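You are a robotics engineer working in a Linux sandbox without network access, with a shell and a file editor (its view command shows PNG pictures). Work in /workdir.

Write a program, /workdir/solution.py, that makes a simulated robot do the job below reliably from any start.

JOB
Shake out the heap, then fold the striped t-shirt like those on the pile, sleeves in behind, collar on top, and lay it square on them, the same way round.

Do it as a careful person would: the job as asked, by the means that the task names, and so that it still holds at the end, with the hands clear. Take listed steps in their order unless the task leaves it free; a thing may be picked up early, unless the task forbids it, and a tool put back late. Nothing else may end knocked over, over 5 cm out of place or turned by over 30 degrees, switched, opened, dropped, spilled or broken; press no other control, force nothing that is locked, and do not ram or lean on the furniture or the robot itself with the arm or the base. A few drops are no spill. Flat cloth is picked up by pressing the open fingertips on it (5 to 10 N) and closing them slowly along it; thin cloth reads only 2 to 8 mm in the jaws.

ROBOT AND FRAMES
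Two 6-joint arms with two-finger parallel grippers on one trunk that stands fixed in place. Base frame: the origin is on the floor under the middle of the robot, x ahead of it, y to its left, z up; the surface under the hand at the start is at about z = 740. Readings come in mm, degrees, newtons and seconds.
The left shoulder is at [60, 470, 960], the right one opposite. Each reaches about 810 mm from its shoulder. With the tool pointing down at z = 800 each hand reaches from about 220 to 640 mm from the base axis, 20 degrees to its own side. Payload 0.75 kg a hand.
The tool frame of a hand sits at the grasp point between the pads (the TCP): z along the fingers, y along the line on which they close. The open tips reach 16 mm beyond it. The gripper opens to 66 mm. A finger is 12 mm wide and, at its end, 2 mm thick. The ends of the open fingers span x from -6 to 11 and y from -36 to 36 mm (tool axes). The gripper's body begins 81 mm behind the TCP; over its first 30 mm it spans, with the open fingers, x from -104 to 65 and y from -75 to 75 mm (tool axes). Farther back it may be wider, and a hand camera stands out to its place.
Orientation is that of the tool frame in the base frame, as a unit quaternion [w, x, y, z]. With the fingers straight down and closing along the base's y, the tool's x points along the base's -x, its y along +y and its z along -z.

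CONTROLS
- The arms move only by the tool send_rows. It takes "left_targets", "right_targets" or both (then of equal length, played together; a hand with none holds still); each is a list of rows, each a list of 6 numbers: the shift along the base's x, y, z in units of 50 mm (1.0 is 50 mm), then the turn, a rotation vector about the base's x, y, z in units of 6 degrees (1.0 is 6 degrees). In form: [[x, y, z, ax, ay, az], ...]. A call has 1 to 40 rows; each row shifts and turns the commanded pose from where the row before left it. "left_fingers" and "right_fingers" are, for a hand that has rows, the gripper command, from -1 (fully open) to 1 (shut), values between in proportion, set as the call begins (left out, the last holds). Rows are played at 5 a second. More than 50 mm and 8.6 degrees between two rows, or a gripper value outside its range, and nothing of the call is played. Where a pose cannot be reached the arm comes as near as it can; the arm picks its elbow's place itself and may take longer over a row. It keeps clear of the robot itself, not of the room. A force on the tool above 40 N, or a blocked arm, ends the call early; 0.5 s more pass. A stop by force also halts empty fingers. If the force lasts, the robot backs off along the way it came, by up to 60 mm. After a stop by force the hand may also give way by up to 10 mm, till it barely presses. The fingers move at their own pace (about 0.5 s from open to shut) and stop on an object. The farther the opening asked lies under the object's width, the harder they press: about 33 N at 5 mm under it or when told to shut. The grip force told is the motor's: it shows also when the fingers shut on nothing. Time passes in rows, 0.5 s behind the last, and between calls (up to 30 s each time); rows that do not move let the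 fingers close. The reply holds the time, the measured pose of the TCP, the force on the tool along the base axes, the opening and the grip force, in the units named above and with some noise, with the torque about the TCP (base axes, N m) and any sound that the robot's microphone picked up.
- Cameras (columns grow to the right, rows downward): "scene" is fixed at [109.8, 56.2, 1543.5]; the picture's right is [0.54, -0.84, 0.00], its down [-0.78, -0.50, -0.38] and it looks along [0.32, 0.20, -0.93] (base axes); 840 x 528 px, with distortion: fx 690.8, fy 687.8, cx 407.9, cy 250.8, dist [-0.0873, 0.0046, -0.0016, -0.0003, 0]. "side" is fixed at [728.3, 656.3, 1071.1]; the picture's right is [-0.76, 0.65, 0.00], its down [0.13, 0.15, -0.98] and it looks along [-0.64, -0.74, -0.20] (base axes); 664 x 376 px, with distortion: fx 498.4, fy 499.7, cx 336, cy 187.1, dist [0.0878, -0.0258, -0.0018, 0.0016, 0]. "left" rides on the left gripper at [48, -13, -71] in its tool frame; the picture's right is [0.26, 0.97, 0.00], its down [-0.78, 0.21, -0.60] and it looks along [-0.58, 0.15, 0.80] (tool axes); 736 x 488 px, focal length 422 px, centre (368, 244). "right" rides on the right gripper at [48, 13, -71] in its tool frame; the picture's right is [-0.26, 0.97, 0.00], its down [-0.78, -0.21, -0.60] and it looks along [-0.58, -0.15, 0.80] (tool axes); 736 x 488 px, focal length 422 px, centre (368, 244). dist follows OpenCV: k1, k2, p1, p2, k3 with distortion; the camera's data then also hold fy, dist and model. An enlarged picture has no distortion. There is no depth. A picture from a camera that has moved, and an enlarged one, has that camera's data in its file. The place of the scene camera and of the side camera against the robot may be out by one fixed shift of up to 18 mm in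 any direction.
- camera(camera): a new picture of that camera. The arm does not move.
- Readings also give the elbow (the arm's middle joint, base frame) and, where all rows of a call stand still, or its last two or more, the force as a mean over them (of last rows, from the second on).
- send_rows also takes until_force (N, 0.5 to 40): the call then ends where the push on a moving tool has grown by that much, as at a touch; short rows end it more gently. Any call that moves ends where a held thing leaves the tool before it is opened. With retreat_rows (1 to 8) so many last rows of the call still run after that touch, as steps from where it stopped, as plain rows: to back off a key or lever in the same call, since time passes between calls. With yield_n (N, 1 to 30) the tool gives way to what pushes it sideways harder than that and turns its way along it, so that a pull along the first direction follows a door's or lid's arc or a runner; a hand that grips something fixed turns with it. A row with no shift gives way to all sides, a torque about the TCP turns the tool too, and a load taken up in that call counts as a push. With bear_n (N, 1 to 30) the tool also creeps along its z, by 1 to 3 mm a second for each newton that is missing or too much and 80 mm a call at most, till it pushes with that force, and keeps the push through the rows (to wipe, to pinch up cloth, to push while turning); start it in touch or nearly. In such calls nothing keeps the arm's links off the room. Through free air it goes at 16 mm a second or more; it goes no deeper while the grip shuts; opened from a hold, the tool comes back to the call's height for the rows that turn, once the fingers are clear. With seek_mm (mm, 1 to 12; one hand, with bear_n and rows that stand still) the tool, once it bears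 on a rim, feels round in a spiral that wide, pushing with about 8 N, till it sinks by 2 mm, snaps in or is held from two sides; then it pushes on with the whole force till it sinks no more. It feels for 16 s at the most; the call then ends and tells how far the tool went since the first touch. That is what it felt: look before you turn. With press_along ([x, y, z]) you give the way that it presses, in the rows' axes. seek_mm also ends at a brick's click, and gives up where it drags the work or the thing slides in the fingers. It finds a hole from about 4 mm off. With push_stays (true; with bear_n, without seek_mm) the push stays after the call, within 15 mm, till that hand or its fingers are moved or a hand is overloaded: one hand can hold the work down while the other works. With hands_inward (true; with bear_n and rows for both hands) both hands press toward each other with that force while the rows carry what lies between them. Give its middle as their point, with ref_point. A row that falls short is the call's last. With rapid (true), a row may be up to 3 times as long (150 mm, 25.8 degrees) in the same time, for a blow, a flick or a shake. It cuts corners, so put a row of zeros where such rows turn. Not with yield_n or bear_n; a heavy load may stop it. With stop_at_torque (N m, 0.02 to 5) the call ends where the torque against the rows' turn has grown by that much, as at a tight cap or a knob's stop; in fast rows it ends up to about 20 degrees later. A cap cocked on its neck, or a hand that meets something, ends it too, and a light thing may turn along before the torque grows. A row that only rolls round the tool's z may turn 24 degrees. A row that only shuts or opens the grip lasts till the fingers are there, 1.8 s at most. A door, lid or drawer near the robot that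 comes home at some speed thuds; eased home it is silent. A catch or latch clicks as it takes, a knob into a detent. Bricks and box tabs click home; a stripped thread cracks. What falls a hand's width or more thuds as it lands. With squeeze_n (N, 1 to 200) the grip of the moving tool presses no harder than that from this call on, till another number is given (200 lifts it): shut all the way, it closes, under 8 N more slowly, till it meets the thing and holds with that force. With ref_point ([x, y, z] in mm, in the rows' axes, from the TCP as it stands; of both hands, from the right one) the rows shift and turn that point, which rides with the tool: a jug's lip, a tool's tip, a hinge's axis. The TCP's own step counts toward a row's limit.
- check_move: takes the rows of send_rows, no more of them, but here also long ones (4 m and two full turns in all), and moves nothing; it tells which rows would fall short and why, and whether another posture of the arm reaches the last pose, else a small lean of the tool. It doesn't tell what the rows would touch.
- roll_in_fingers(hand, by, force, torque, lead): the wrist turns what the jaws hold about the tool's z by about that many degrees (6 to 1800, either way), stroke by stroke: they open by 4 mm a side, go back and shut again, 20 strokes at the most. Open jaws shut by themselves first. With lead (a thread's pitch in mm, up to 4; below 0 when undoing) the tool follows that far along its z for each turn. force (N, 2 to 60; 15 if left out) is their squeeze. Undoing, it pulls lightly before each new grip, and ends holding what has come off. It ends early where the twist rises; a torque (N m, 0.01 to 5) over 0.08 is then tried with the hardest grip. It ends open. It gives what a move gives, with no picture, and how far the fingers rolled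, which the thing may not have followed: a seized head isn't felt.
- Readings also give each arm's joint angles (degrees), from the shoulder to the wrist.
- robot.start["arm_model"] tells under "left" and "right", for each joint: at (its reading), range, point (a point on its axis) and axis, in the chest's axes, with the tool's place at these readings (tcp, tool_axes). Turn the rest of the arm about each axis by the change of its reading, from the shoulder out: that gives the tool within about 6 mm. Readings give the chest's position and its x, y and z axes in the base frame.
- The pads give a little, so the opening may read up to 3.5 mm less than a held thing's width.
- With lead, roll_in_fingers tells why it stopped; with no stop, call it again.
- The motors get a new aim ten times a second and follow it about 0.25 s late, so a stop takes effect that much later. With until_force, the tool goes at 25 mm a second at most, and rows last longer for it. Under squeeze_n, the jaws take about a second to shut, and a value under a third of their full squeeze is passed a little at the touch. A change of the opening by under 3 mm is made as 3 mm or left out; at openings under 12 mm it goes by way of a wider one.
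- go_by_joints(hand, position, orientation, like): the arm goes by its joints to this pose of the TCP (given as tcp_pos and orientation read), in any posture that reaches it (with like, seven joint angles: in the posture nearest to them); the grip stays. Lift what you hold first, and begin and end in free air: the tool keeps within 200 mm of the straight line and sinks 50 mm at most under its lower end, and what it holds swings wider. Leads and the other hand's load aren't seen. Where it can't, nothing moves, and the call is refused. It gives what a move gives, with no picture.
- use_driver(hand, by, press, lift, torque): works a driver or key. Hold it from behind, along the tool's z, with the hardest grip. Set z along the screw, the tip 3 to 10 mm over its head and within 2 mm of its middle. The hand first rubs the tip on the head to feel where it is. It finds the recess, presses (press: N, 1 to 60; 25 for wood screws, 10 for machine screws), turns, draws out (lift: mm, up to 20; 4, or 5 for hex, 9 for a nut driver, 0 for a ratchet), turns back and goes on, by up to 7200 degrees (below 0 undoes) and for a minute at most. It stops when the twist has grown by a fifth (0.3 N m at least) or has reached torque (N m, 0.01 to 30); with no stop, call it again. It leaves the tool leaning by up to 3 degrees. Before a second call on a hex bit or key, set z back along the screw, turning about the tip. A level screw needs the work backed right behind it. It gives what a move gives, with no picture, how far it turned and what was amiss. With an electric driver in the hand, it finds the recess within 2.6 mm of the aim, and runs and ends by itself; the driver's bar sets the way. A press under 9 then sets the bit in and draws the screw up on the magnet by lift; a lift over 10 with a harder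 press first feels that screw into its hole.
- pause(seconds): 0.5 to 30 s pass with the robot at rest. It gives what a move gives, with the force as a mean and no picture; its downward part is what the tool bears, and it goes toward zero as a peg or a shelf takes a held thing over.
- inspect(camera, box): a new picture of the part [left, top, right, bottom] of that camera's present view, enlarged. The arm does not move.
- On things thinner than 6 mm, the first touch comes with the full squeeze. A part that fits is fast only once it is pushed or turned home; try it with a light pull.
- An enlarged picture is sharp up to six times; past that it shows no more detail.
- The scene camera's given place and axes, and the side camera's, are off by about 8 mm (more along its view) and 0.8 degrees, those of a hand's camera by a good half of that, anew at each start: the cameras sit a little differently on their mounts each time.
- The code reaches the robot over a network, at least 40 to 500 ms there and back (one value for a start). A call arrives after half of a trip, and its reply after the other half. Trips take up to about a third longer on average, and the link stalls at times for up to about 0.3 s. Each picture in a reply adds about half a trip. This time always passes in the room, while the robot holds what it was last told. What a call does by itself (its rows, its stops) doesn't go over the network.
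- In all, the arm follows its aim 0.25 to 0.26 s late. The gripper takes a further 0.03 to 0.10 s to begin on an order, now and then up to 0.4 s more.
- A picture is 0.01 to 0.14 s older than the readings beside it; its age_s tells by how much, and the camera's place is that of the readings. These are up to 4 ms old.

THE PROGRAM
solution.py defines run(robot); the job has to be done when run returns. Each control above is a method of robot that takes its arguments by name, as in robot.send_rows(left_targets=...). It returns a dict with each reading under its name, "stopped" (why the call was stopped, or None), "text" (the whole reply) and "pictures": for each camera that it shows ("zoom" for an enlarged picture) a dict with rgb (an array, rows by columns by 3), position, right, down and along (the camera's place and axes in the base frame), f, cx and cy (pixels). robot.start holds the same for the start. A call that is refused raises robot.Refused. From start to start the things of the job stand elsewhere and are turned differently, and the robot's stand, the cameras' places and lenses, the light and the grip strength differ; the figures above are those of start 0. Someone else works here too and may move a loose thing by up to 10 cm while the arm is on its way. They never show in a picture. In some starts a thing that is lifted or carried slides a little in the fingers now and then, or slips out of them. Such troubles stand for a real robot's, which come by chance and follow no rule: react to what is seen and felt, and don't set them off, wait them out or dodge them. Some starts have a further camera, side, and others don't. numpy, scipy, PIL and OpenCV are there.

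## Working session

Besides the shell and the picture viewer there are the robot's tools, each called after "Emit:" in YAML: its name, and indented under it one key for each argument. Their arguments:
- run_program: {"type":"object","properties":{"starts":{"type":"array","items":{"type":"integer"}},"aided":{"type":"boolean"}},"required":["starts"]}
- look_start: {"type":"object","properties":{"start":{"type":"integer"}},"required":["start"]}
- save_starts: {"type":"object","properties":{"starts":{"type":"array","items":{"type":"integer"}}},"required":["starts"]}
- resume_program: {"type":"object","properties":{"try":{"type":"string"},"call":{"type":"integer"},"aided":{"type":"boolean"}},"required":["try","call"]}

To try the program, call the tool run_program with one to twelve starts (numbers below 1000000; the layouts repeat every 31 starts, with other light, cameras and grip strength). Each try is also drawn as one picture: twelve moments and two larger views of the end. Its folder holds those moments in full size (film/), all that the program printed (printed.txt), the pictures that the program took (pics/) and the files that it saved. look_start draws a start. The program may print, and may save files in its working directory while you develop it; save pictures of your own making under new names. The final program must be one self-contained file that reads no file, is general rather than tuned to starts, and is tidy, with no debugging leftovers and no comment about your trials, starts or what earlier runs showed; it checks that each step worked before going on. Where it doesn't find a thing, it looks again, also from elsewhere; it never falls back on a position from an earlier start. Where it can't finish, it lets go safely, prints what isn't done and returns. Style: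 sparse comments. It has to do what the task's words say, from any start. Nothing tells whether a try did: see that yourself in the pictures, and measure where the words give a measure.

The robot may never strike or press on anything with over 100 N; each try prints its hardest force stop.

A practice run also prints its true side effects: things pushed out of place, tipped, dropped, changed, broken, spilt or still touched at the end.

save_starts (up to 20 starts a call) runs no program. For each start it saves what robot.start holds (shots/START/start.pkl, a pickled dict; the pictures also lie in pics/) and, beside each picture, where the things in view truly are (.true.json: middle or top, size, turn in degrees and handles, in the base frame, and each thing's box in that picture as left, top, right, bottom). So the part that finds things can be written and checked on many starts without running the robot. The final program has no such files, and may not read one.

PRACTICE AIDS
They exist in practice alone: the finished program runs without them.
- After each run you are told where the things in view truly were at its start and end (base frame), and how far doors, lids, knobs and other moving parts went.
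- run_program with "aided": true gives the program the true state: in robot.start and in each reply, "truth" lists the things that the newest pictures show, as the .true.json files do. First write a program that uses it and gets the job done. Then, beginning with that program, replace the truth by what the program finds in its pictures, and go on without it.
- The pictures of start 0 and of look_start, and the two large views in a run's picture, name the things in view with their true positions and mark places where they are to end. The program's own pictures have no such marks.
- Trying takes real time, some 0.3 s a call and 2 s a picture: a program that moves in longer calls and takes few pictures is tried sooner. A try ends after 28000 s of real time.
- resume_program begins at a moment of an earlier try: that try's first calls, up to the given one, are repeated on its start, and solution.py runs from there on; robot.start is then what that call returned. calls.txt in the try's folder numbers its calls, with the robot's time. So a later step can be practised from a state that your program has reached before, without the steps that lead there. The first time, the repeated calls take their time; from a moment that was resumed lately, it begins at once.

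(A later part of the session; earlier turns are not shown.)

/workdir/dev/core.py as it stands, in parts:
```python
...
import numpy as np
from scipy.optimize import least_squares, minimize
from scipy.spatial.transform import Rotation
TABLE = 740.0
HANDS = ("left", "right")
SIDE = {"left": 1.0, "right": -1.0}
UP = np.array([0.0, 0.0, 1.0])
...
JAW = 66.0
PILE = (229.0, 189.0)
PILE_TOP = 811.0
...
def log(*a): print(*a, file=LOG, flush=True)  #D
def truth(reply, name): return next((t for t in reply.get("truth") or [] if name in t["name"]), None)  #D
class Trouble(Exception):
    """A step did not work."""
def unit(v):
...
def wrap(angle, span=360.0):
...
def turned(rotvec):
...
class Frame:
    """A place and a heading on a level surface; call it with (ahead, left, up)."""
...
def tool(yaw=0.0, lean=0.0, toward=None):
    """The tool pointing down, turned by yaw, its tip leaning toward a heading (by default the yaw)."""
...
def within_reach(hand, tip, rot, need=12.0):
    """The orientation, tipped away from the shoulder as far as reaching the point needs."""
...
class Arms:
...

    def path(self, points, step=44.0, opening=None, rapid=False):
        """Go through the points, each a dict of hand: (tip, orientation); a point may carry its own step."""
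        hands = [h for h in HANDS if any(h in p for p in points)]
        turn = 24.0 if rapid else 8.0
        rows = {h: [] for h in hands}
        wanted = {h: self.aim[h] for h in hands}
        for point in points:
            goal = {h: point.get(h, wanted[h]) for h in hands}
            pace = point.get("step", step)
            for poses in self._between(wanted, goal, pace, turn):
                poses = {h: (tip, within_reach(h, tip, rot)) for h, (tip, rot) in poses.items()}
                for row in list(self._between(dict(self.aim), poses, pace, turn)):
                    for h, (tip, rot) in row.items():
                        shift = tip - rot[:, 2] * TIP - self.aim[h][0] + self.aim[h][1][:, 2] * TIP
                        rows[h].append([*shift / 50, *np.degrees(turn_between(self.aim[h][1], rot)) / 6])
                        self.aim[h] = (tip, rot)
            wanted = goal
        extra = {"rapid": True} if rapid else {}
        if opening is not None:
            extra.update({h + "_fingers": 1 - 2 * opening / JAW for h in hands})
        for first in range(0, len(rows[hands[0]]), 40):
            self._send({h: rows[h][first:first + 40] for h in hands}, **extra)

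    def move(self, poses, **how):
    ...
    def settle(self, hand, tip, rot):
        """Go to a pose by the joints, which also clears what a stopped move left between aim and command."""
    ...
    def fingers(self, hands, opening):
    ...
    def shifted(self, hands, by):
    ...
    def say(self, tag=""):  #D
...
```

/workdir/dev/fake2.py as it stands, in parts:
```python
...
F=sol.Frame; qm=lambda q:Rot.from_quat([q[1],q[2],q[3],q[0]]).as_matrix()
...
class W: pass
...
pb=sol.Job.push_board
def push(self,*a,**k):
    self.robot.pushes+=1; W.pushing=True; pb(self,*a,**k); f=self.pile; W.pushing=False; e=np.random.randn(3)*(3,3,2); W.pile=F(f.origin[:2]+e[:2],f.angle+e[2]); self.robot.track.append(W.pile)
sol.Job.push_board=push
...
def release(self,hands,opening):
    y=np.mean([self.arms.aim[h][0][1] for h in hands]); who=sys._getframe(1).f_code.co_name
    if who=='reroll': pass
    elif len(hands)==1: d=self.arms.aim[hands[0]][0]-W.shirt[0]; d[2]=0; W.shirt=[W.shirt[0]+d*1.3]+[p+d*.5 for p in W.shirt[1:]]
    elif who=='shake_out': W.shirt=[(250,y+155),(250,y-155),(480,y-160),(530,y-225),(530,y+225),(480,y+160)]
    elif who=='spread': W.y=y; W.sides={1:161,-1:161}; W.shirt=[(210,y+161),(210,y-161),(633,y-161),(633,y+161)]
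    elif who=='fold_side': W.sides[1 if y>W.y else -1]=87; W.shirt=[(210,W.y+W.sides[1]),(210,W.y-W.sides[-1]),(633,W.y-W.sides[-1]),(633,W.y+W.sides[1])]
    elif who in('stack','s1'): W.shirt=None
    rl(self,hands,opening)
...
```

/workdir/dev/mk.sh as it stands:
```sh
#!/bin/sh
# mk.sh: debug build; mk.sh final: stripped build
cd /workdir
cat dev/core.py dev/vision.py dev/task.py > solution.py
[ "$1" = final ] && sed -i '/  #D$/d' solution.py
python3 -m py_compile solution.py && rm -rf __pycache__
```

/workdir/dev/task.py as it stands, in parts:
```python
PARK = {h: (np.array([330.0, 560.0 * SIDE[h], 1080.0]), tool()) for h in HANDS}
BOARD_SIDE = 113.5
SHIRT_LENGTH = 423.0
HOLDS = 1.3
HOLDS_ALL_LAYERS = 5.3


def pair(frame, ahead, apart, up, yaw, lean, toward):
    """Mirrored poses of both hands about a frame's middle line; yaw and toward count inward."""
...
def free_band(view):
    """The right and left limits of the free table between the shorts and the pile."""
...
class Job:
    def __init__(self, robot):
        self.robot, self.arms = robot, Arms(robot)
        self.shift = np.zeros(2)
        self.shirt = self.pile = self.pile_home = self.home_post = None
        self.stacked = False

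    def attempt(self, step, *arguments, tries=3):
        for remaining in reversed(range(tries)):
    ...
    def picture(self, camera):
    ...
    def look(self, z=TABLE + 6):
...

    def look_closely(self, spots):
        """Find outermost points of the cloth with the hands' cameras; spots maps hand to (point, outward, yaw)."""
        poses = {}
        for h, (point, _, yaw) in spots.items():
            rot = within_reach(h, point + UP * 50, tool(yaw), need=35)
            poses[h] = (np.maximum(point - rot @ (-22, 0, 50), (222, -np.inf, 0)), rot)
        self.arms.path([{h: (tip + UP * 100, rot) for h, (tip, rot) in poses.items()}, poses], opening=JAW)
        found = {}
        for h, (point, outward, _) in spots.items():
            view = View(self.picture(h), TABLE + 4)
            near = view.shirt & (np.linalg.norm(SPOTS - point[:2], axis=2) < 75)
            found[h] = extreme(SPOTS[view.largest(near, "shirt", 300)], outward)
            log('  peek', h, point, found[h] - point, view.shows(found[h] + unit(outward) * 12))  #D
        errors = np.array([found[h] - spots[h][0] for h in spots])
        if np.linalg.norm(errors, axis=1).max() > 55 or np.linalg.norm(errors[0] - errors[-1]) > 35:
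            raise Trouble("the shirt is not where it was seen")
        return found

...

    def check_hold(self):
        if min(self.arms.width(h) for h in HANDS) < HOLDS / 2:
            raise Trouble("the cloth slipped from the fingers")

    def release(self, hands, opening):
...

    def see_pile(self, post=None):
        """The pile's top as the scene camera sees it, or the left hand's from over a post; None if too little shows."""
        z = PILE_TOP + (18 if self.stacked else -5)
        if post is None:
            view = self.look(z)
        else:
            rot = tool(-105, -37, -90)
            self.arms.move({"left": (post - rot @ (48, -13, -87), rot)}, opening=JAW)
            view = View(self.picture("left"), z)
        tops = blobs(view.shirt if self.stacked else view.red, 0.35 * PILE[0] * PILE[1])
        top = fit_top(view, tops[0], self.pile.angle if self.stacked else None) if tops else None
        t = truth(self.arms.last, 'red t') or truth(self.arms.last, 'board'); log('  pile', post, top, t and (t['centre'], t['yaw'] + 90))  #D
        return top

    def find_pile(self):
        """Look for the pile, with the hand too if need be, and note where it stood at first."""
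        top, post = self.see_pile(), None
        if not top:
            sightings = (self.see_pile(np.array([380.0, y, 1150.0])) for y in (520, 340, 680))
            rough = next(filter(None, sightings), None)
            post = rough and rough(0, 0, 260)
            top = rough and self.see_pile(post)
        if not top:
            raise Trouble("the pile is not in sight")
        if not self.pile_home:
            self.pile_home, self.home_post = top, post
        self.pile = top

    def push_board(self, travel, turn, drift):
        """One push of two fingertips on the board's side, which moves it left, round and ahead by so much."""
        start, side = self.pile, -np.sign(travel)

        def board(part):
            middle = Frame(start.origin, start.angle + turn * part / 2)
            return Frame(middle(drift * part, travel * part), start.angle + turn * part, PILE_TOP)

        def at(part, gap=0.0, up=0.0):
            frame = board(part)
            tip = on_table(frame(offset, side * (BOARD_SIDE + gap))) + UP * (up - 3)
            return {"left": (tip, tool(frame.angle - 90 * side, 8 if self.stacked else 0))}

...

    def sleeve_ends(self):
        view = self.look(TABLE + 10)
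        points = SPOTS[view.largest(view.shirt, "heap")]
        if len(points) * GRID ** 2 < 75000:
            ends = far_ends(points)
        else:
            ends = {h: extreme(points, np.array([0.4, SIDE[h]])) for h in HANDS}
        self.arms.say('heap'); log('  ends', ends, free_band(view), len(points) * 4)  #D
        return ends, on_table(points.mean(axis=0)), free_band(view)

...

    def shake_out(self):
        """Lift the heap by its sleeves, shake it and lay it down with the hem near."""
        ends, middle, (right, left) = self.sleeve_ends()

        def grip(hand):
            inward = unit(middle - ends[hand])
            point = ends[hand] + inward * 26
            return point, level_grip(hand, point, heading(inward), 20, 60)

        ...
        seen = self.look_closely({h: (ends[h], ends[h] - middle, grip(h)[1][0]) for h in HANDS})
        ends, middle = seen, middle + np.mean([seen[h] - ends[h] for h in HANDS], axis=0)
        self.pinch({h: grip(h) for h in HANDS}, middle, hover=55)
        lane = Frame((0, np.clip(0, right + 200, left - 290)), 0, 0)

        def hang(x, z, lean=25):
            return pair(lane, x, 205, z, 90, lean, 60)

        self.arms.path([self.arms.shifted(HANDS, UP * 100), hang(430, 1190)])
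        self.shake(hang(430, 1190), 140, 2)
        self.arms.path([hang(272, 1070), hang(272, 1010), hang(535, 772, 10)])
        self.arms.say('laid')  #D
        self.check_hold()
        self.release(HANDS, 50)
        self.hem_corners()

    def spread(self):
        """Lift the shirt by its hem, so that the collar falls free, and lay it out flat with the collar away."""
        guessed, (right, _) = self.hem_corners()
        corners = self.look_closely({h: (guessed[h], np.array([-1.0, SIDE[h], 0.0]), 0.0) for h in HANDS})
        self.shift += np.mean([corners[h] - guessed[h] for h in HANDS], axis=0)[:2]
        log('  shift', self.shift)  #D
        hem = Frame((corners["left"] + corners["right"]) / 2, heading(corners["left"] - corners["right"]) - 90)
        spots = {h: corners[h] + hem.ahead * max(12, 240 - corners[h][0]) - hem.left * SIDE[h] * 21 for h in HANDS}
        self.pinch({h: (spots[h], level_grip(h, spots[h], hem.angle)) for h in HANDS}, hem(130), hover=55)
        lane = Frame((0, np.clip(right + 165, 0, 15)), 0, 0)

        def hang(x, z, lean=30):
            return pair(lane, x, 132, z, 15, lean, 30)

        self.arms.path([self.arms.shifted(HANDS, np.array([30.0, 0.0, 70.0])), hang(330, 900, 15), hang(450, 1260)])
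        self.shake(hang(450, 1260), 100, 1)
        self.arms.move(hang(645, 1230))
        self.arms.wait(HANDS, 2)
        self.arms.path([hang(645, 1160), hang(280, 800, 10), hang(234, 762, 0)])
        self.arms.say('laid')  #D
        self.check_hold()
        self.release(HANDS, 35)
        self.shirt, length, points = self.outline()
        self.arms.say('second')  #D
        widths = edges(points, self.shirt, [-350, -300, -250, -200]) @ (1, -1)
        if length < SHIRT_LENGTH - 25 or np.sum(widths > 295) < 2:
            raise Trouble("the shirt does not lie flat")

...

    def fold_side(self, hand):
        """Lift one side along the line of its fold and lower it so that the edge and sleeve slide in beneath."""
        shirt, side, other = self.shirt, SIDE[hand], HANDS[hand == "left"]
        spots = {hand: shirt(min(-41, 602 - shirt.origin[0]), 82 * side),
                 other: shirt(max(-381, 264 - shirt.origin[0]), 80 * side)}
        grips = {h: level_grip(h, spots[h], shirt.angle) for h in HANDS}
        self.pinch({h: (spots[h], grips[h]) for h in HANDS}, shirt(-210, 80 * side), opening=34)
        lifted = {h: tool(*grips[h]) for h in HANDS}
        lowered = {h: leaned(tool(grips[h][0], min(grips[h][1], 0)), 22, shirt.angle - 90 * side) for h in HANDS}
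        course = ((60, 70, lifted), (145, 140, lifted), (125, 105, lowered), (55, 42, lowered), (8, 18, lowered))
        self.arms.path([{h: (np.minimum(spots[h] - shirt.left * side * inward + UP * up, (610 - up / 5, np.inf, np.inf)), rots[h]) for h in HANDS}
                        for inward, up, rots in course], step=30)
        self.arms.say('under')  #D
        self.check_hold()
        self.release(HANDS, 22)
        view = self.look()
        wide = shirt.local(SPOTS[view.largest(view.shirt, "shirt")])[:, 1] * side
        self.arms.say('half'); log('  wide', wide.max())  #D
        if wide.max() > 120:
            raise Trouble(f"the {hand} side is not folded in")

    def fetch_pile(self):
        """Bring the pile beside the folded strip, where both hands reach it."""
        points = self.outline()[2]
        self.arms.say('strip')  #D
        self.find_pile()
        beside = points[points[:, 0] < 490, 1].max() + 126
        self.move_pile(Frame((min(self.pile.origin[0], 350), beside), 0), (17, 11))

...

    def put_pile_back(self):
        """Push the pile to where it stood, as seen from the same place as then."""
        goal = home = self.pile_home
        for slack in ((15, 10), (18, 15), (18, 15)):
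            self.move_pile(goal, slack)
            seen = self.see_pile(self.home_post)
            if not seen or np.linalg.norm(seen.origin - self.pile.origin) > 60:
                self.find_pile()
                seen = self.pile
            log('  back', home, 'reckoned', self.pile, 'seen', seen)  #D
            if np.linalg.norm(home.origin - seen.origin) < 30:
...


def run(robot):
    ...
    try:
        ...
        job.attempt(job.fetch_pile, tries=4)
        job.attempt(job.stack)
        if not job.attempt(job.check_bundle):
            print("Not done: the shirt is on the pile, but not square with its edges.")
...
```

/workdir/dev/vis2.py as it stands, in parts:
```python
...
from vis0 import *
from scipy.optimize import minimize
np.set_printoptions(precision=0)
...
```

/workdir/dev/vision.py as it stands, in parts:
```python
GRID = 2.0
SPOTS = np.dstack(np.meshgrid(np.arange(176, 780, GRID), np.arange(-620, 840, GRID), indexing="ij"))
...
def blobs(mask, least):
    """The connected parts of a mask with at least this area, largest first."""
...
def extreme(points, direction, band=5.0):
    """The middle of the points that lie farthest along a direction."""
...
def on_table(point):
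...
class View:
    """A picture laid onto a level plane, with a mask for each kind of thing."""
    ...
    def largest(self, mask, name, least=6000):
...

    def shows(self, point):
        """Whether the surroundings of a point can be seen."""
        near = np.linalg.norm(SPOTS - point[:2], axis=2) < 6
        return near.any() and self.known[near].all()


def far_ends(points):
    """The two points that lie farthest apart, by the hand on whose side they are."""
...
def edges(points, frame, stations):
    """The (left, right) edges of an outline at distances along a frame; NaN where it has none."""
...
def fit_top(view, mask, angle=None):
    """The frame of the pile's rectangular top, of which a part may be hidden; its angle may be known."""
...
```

```bash
cd /workdir; cp dev/task.py dev/task_024.py; python3 - <<'E'
s=open('dev/task.py').read()
def rep(a,b):
    global s
    assert s.count(a)==1,(s.count(a),a); s=s.replace(a,b)
def block(start,end,new):
    global s
    a=s.index(start); b=s.index(end,a); s=s[:a]+new+s[b:]
rep('''HOLDS = 1.3
HOLDS_ALL_LAYERS = 5.3
''','''HOLDS = 1.3
''')
rep('''        self.stacked = False

''','''        self.shaken = self.stacked = False

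''')
block('    def look_closely(self','    def check_hold(','''    def find_shirt(self, z=TABLE + 6):
        """A view of the shirt, from a hand if the scene camera has none, and the points that it covers."""
        view = self.look(z)
        for hand in HANDS:
            if not blobs(view.shirt, 12000):
                self.arms.move({**PARK, hand: (np.array([290.0, 130 * SIDE[hand], 1080.0]), tool())}, opening=JAW)
                view = View(self.picture(hand), z)
        return view, SPOTS[view.largest(view.shirt, "shirt")]

    def look_closely(self, spots):
        """Follow the cloth to its outermost points with the hands' cameras; spots maps hand to (point, outward, yaw)."""
        found, unsure = {h: spots[h][0] for h in spots}, list(spots)
        for hover in (100, 20, 20, 20):
            poses = {}
            for h in unsure:
                rot = within_reach(h, found[h] + UP * 50, tool(spots[h][2]), need=35)
                poses[h] = (np.maximum(found[h] - rot @ (-22, 0, 50), (222, -np.inf, 0)), rot)
            self.arms.path([{h: (tip + UP * hover, rot) for h, (tip, rot) in poses.items()}, poses], opening=JAW)
            for h in poses:
                view, guess = View(self.picture(h), TABLE + 4), found[h]
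                near = view.shirt & (np.linalg.norm(SPOTS - guess[:2], axis=2) < 75)
                found[h] = extreme(SPOTS[view.largest(near, "shirt", 300)], spots[h][1])
                log('  peek', h, guess, found[h] - guess)  #D
                if np.linalg.norm(found[h] - guess) < 35:
                    unsure.remove(h)
            if not unsure:
                return found
        raise Trouble("the shirt is not where it was seen")

    def pinch(self, grips, middle=None, opening=40.0, hover=130.0, wanted=HOLDS):
        """Pinch up the cloth; grips maps hand to (point, (yaw, lean)).

        A catch thinner than wanted is tried again, deeper and nearer to the cloth's middle.
        """
        def at(up):
            inward = {h: 0 if middle is None else unit(middle - grips[h][0]) * 9 * misses for h in thin}
            return {h: (grips[h][0] + inward[h] + UP * up, tool(*grips[h][1])) for h in thin}

        thin = list(grips)
        log('  grips', grips)  #D
        for misses, depth in enumerate((7, 11, 13)):
            wide = min(JAW, opening + 6 * misses)
            if misses:
                self.arms.fingers(thin, wide)
            self.arms.path([at(28 if misses else hover), at(12), dict(at(-depth), step=10)], opening=wide)
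            self.arms.say('press')  #D
            self.arms.fingers(thin, 0)
            self.arms.say('shut')  #D
            thin = [h for h in thin if self.arms.width(h) < (HOLDS if misses else wanted)]
            if not thin:
                return
        raise Trouble("the fingers did not catch the cloth")

''')
block('    def see_pile(self','    def sleeve_ends(','''    def see_pile(self, post=None):
        """The pile's top as the scene camera sees it, or the left hand's from a post; None if too little shows."""
        z = PILE_TOP + (18 if self.stacked else -5)
        if post is None:
            view = self.look(z)
        else:
            rot = tool(-105, -37, -90)
            self.arms.move({"left": (post - rot @ (48, -13, -87), rot)}, opening=JAW)
            view = View(self.picture("left"), z)
        tops = blobs(view.shirt if self.stacked else view.red, 0.35 * PILE[0] * PILE[1])
        top = fit_top(view, tops[0], self.pile.angle if self.stacked and self.pile else None) if tops else None
        t = truth(self.arms.last, 'red t') or truth(self.arms.last, 'board'); log('  pile', post, top, t and (t['centre'], t['yaw'] + 90))  #D
        return top

    def find_pile(self):
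        """Look for the pile, with the hand too if need be, and note where it stood at first."""
        top, post = self.see_pile(), None
        if not top:
            sightings = (self.see_pile(np.array([380.0, y, 1150.0])) for y in (520, 340, 680))
            rough = next(filter(None, sightings), None)
            post = rough and rough(0, 0, 280)
            top = rough and self.see_pile(post)
        if not top:
            raise Trouble("the pile is not in sight")
        if not self.pile_home:
            self.pile_home, self.home_post = top, post
        self.pile = top
        return top

    def push_board(self, travel, turn, drift):
        """One push of two fingertips on the board's side, which moves it left, round and ahead by so much."""
        arms, start, side = self.arms, self.pile, -np.sign(travel)

        def board(part):
            middle = Frame(start.origin, start.angle + turn * part / 2)
            return Frame(middle(drift * part, travel * part), start.angle + turn * part, PILE_TOP)

        def at(part, gap=0.0, up=6.0):
            frame = board(part)
            tip = on_table(frame(offset, side * (BOARD_SIDE + gap))) + UP * up
            return {"left": (tip, tool(frame.angle - 90 * side, 8))}

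        offset = np.clip((115.0 ** 2 * np.radians(turn) + side * BOARD_SIDE * drift) / travel, -80, 80)
        offset += max(0.0, 270 - min(at(part, gap)["left"][0][0] for part in (0, 1) for gap in (0, 45)))
        log('  push', start, 'travel %.0f turn %.0f drift %.0f offset %.0f' % (travel, turn, drift, offset), '->', board(1))  #D
        arms.move({"left": (at(0, 45, 200)["left"][0], tool())}, opening=JAW)
        arms.path([at(0, 45, 140), at(0, 45, 26), dict(at(0, 45), step=10)])
        self.pile = None
        course = [at(0, 45)] * 4 + [at(part) for part in np.linspace(0, 1, 5)] + [at(1, -5)]
        arms.path(course, step=18, bear_n=1.5, press_along=[0, 0, -1])
        arms.say('pushed')  #D
        above = at(1, 40, 230)["left"][0]
        arms.path([at(1, 20, 22), at(1, 40, 150), {"left": (above, tool())}])
        arms.settle("left", above, tool())
        if self.stacked:
            self.pile = board(1)

    def move_pile(self, goal, slack):
        """Slide the pile on its board to within slack (mm, degrees) of a frame."""
        for _ in range(7):
            pile = self.pile or self.find_pile()
            turn = wrap(goal.angle - pile.angle)
            drift, travel = Frame(pile.origin, pile.angle + turn / 2).local(goal.origin)
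            if abs(travel) < slack[0] and abs(drift) < slack[0] + 5 and abs(turn) < slack[1]:
                return
            needed, detour = 3.3 * abs(turn), 3 * abs(drift) - abs(travel)
            if detour > 3 * slack[0]:
                turn, travel = turn / 2, max(travel, 0) + detour / 2
            elif abs(turn) > 8 and abs(travel) > needed + 40:
                if abs(pile.angle) > abs(goal.angle):
                    drift, travel = 0.0, np.sign(travel) * needed
                else:
                    via = Frame(goal.origin, goal.angle - turn / 2)(0, -np.sign(travel) * needed)
                    turn, (drift, travel) = 0.0, pile.local(via)
            elif abs(travel) < needed * 0.6 and abs(turn) >= slack[1]:
                turn, travel = turn / 2, needed / 2
            turn = np.clip(turn, -abs(travel) / 2.9, abs(travel) / 2.9)
            self.push_board(travel, turn, np.clip(drift, -0.33 * abs(travel), 0.33 * abs(travel)))
        raise Trouble("the pile's board does not go where it is pushed")

    def make_room(self):
        view = self.look(PILE_TOP - 5)
        if free_band(view)[1] < 245 or not view.shows(np.array([360.0, 245.0]), 50):
            pile = self.find_pile()
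            if pile.origin[1] < 365:
                self.move_pile(Frame((pile.origin[0], 385), 0), (45, 25))

''')
block('    def sleeve_ends(self','    def shake_out(','''    def sleeve_ends(self):
        """The two ends of a heap, or the far corners of a shirt that was laid down before, and its middle."""
        view, points = self.find_shirt(TABLE + 10)
        ends = {h: extreme(points, np.array([0.7, SIDE[h]])) for h in HANDS} if self.shaken else far_ends(points)
        self.arms.say('heap'); log('  ends', ends, free_band(view), len(points) * 4)  #D
        return ends, on_table(points.mean(axis=0)), free_band(view)

''')
rep('''        self.arms.path([self.arms.shifted(HANDS, UP * 100), hang(430, 1190)])
''','''        self.shaken = True
        self.arms.path([self.arms.shifted(HANDS, UP * 100), hang(430, 1190)])
''')
rep('''        self.release(HANDS, 50)
        self.hem_corners()

''','''        self.release(HANDS, 50)

    def hem_corners(self):
        """Find the hem's corners closely, and from them how far off the scene camera places things."""
        view, points = self.find_shirt()
        outward = {h: np.array([-1.0, SIDE[h], 0.0]) for h in HANDS}
        guesses = {h: extreme(points, outward[h]) for h in HANDS}
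        self.arms.say('first'); log('  corners', guesses, len(points) * GRID ** 2, free_band(view))  #D
        corners = self.look_closely({h: (guesses[h], outward[h], 0.0) for h in HANDS})
        if not 255 < np.linalg.norm(corners["left"] - corners["right"]) < 345:
            raise Trouble("the hem does not lie open")
        errors = [corners[h] - guesses[h] for h in HANDS
                  if view.shows(guesses[h], 16) and np.linalg.norm(corners[h] - guesses[h]) < 35]
        if errors:
            error = np.mean(errors, axis=0)
            self.shift += error[:2]
            if self.pile_home and self.home_post is None:
                self.pile_home.origin += error
        log('  shift', self.shift)  #D
        return corners, free_band(view)[0]

''')
block('        guessed, (right, _) = self.hem_corners()','        hem = Frame((corners','''        corners, right = self.hem_corners()
''')
rep("hem(130), hover=55)","hem(130), hover=55, wanted=2.1)")
block('        self.shirt, length, points = self.outline()','    def fold_side(','''        self.shirt, length, width, _ = self.outline(318)
        self.arms.say('second')  #D
        if length < SHIRT_LENGTH - 25 or width < 295:
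            raise Trouble("the shirt does not lie flat")

    def outline(self, width):
        """The shirt's frame, at the collar's end of its middle line, its length, its body's width and its points.

        What the camera does not see of it is made up from the size that it should have.
        """
        view = self.look()
        points = SPOTS[view.largest(view.shirt, "shirt")]
        hem, end = np.percentile(points[:, 0], [1.5, 99.9]) + (-6, 2)
        stations = np.arange(hem + 30, end - 25, 8)
        sides = edges(points, Frame((0, 0), 0), stations)
        seen = np.array([[view.shows(np.array([x, y])) for y in both + (12, -12)] for x, both in zip(stations, sides)])
        body = stations < hem + 230
        usable = seen.all(axis=1) | seen.any(axis=1) & body
        if usable.sum() < 12:
            raise Trouble("the shirt's sides are not in sight")
        middles = np.nanmean(np.where(seen, sides - (width / 2, -width / 2), np.nan)[usable], axis=1)
        line, last = np.polyfit(stations[usable], middles, 1), stations[usable].max()
        if not all(view.shows(np.array([end + 12, np.polyval(line, last) + y])) for y in (-45, 45)):
            end = max(end, hem + SHIRT_LENGTH)
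        frame = Frame((end, np.polyval(line, (last + end) / 2)), np.degrees(np.arctan(line[0])))
        widths = sides[seen.all(axis=1) & body] @ (1, -1)
        log('  outline', frame, 'hem', hem, 'last', last, *edges(points, frame, [-390, -300, -205, -120, -50]).T)  #D
        return frame, end - hem, np.median(widths) if len(widths) else width, points

''')
block('    def fetch_pile(self','    def put_pile_back(','''    def strip(self):
        shirt, length, width, points = self.outline(176)
        if length < SHIRT_LENGTH - 35 or not 150 < width < 205 or abs(shirt.angle) > 11:
            raise Trouble("the shirt is not folded to a straight strip")
        return shirt, points

    def fetch_pile(self):
        """Bring the pile beside the folded strip, where both hands reach it."""
        points = self.strip()[1]
        self.arms.say('strip')  #D
        beside = points[points[:, 0] < 490, 1].max() + 126
        self.move_pile(Frame((np.clip(self.find_pile().origin[0], 338, 345), beside), 1), (16, 9))

    def hang_over(self, frame, ahead, up, apart=48, yaw=-110, lean=45):
        """Both hands close together and leaning apart, turned no farther to the right than the wrists allow."""
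        spin = turned(UP * np.radians(max(0.0, -2 - frame.angle)))
        return {h: (tip, spin @ rot) for h, (tip, rot) in pair(frame, ahead, apart, up, yaw, lean, 80).items()}

    def pinch_across(self, line):
        grips = {"left": (line(0, 54), (line.angle + 90, -5)), "right": (line(0, -54), (line.angle - 90, -28))}
        self.pinch(grips, opening=62, wanted=5.0)

    def lay_on_pile(self):
        """Lower the hanging shirt at the pile's far end and draw its fold to the near end."""
        self.check_hold()
        self.arms.move(self.hang_over(self.pile, 115, 255), step=35)
        self.arms.say('over')  #D
        self.check_hold()
        course = ((115, 205), (7, 88), (-53, 45, 54, -95, 36), (-91, 22, 57, -85, 30))
        self.arms.path([self.hang_over(self.pile, *spot) for spot in course], step=35)
        self.arms.say('placed'); self.picture('scene')  #D
        self.stacked = True
        self.release(HANDS, 26)

    def stack(self):
        """Lift the strip by its middle, so that it folds in half, and lay it on the pile, hem half first."""
        shirt = self.strip()[0]
        middle = Frame(shirt(-226), shirt.angle)
        self.pinch_across(middle)
        self.arms.path([self.hang_over(middle, 30, 70, 54, -90, 20), self.hang_over(middle, 50, 325)], step=35)
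        self.arms.say('up')  #D
        self.lay_on_pile()

    def bundle(self, tag):
        view = self.look(PILE_TOP + 18)
        mask = view.largest(view.shirt, "folded shirt")
        points, top = SPOTS[mask], fit_top(view, mask)
        local = self.pile.local(points)
        low, high = local.min(axis=0) - 1, local.max(axis=0) + 1
        self.arms.say(tag)  #D
        try: self.picture('side')  #D
        except self.robot.Refused: pass  #D
        log('BUNDLE', self.pile, 'fit', self.pile.local(top.origin), round(top.angle - self.pile.angle), 'x', low[0].round(), high[0].round(), 'y', low[1].round(), high[1].round(), 'fill %.2f' % (len(points) * 4 / np.prod(high - low)))  #D
        return top

    def lay_again(self, top):
        """Take the folded shirt by its fold, lift it and lay it down anew."""
        fold = Frame(top(-88), top.angle, PILE_TOP + 9)
        self.pinch_across(fold)
        self.arms.path([self.hang_over(fold, 35, 40, 54, -90, 25), self.hang_over(fold, 100, 110),
                        self.hang_over(fold, 175, 250)], step=35)
        self.arms.say('up')  #D
        self.lay_on_pile()

    def check_bundle(self):
        self.lay_again(self.bundle('bundle'))
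        self.bundle('again')
        return True

''')
rep('''        job.attempt(job.stack)
        if not job.attempt(job.check_bundle):''','''        job.attempt(job.stack, tries=2)
        if not job.attempt(job.check_bundle, tries=1):''')
open('dev/task.py','w').write(s)

s=open('dev/core.py').read()
rep('''    def path(self, points, step=44.0, opening=None, rapid=False):''','''    def path(self, points, step=44.0, opening=None, **extra):''')
rep('''turn = 24.0 if rapid else 8.0''','''turn = 24.0 if extra.get("rapid") else 8.0''')
rep('''        extra = {"rapid": True} if rapid else {}
''','')
rep("from scipy.optimize import least_squares, minimize","from scipy.optimize import minimize")
open('dev/core.py','w').write(s)
s=open('dev/vision.py').read()
rep('''    def shows(self, point):
        """Whether the surroundings of a point can be seen."""
        near = np.linalg.norm(SPOTS - point[:2], axis=2) < 6
''','''    def shows(self, point, radius=6):
        """Whether the surroundings of a point can be seen."""
        near = np.linalg.norm(SPOTS - point[:2], axis=2) < radius
''')
open('dev/vision.py','w').write(s)
s=open('dev/fake2.py').read()
rep("f=self.pile; W.pushing=False;","f=self.pile or F(F(P0.origin,P0.angle+a[1]/2)(a[2],a[0]),P0.angle+a[1]); W.pushing=False;")
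rep("W.pushing=True; pb(","W.pushing=True; P0=self.pile; pb(")
rep("elif who in('stack','s1')","elif who in('stack','s1','lay_on_pile')")
open('dev/fake2.py','w').write(s)
E
dev/mk.sh; time python3 dev/fake2.py 2>&1 | cut -c1-220 | head -70
```

```text
0 calls 70 t 163 (392,506 @6.0) (2, (392,506 @8.6))
1 calls 76 t 176 (331,319 @-22.0) (3, (330,316 @-23.7))
2 calls 74 t 172 (315,447 @6.0) (3, (316,447 @3.2))
3 calls 85 t 207 (423,316 @-19.0) (5, (409,316 @-17.3))
4 calls 85 t 200 (388,488 @-16.0) (4, (390,490 @-15.9))
5 calls 70 t 161 (375,437 @-5.0) (2, (372,434 @-3.4))
6 calls 79 t 187 (391,466 @17.0) (4, (382,472 @17.5))
7 calls 76 t 177 (376,262 @0.0) (3, (363,267 @-1.0))
8 calls 70 t 161 (323,439 @2.0) (2, (324,440 @-2.3))
9 calls 79 t 185 (346,408 @-9.0) (4, (345,409 @-7.4))
10 calls 79 t 186 (383,439 @12.0) (4, (384,440 @11.2))
11 calls 70 t 166 (328,597 @-5.0) (2, (327,597 @-4.1))
12 calls 80 t 187 (364,334 @-24.0) (4, (365,333 @-26.6))
13 calls 79 t 185 (361,419 @11.0) (4, (362,419 @11.2))
14 calls 81 t 189 (331,557 @-7.0) (3, (329,558 @-6.7))
15 calls 79 t 190 (391,564 @-17.0) (4, (393,563 @-18.3))
16 calls 70 t 163 (390,540 @0.0) (2, (392,538 @-3.2))
17 calls 70 t 161 (380,430 @0.0) (2, (377,429 @-0.6))
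18 calls 85 t 201 (389,498 @-16.0) (4, (393,496 @-15.5))
19 calls 85 t 198 (338,477 @-12.0) (4, (334,479 @-11.1))
     10 ['_send', 'pinch', 'shake_out', 'attempt'] {'gap': (19,)}
     11 ['_send', 'fingers', 'pinch', 'shake_out', 'attempt'] {'gap': (19,)}
     12 ['_send', 'shake_out', 'attempt'] {'gap': (19,)}
20 calls 75 t 173 (399,424 @-9.0) (3, (398,420 @-6.2))
21 calls 79 t 188 (382,465 @-30.0) (4, (385,462 @-32.9))
22 calls 79 t 184 (337,427 @26.0) (4, (340,427 @28.1))
23 calls 79 t 187 (369,515 @-28.0) (4, (372,515 @-30.0))
24 calls 76 t 177 (355,277 @0.0) (3, (351,278 @2.6))
25 calls 70 t 160 (388,353 @0.0) (2, (387,352 @-2.2))
26 calls 85 t 204 (364,568 @16.0) (4, (362,570 @14.6))
27 calls 84 t 202 (398,440 @24.0) (5, (397,443 @22.1))
28 calls 79 t 186 (336,419 @29.0) (4, (333,417 @28.9))
29 calls 80 t 190 (405,305 @6.0) (4, (408,302 @6.7))
30 calls 79 t 187 (324,522 @-11.0) (4, (323,518 @-9.6))
real	1m53.878s
user	1m30.266s
sys	0m23.853s
```

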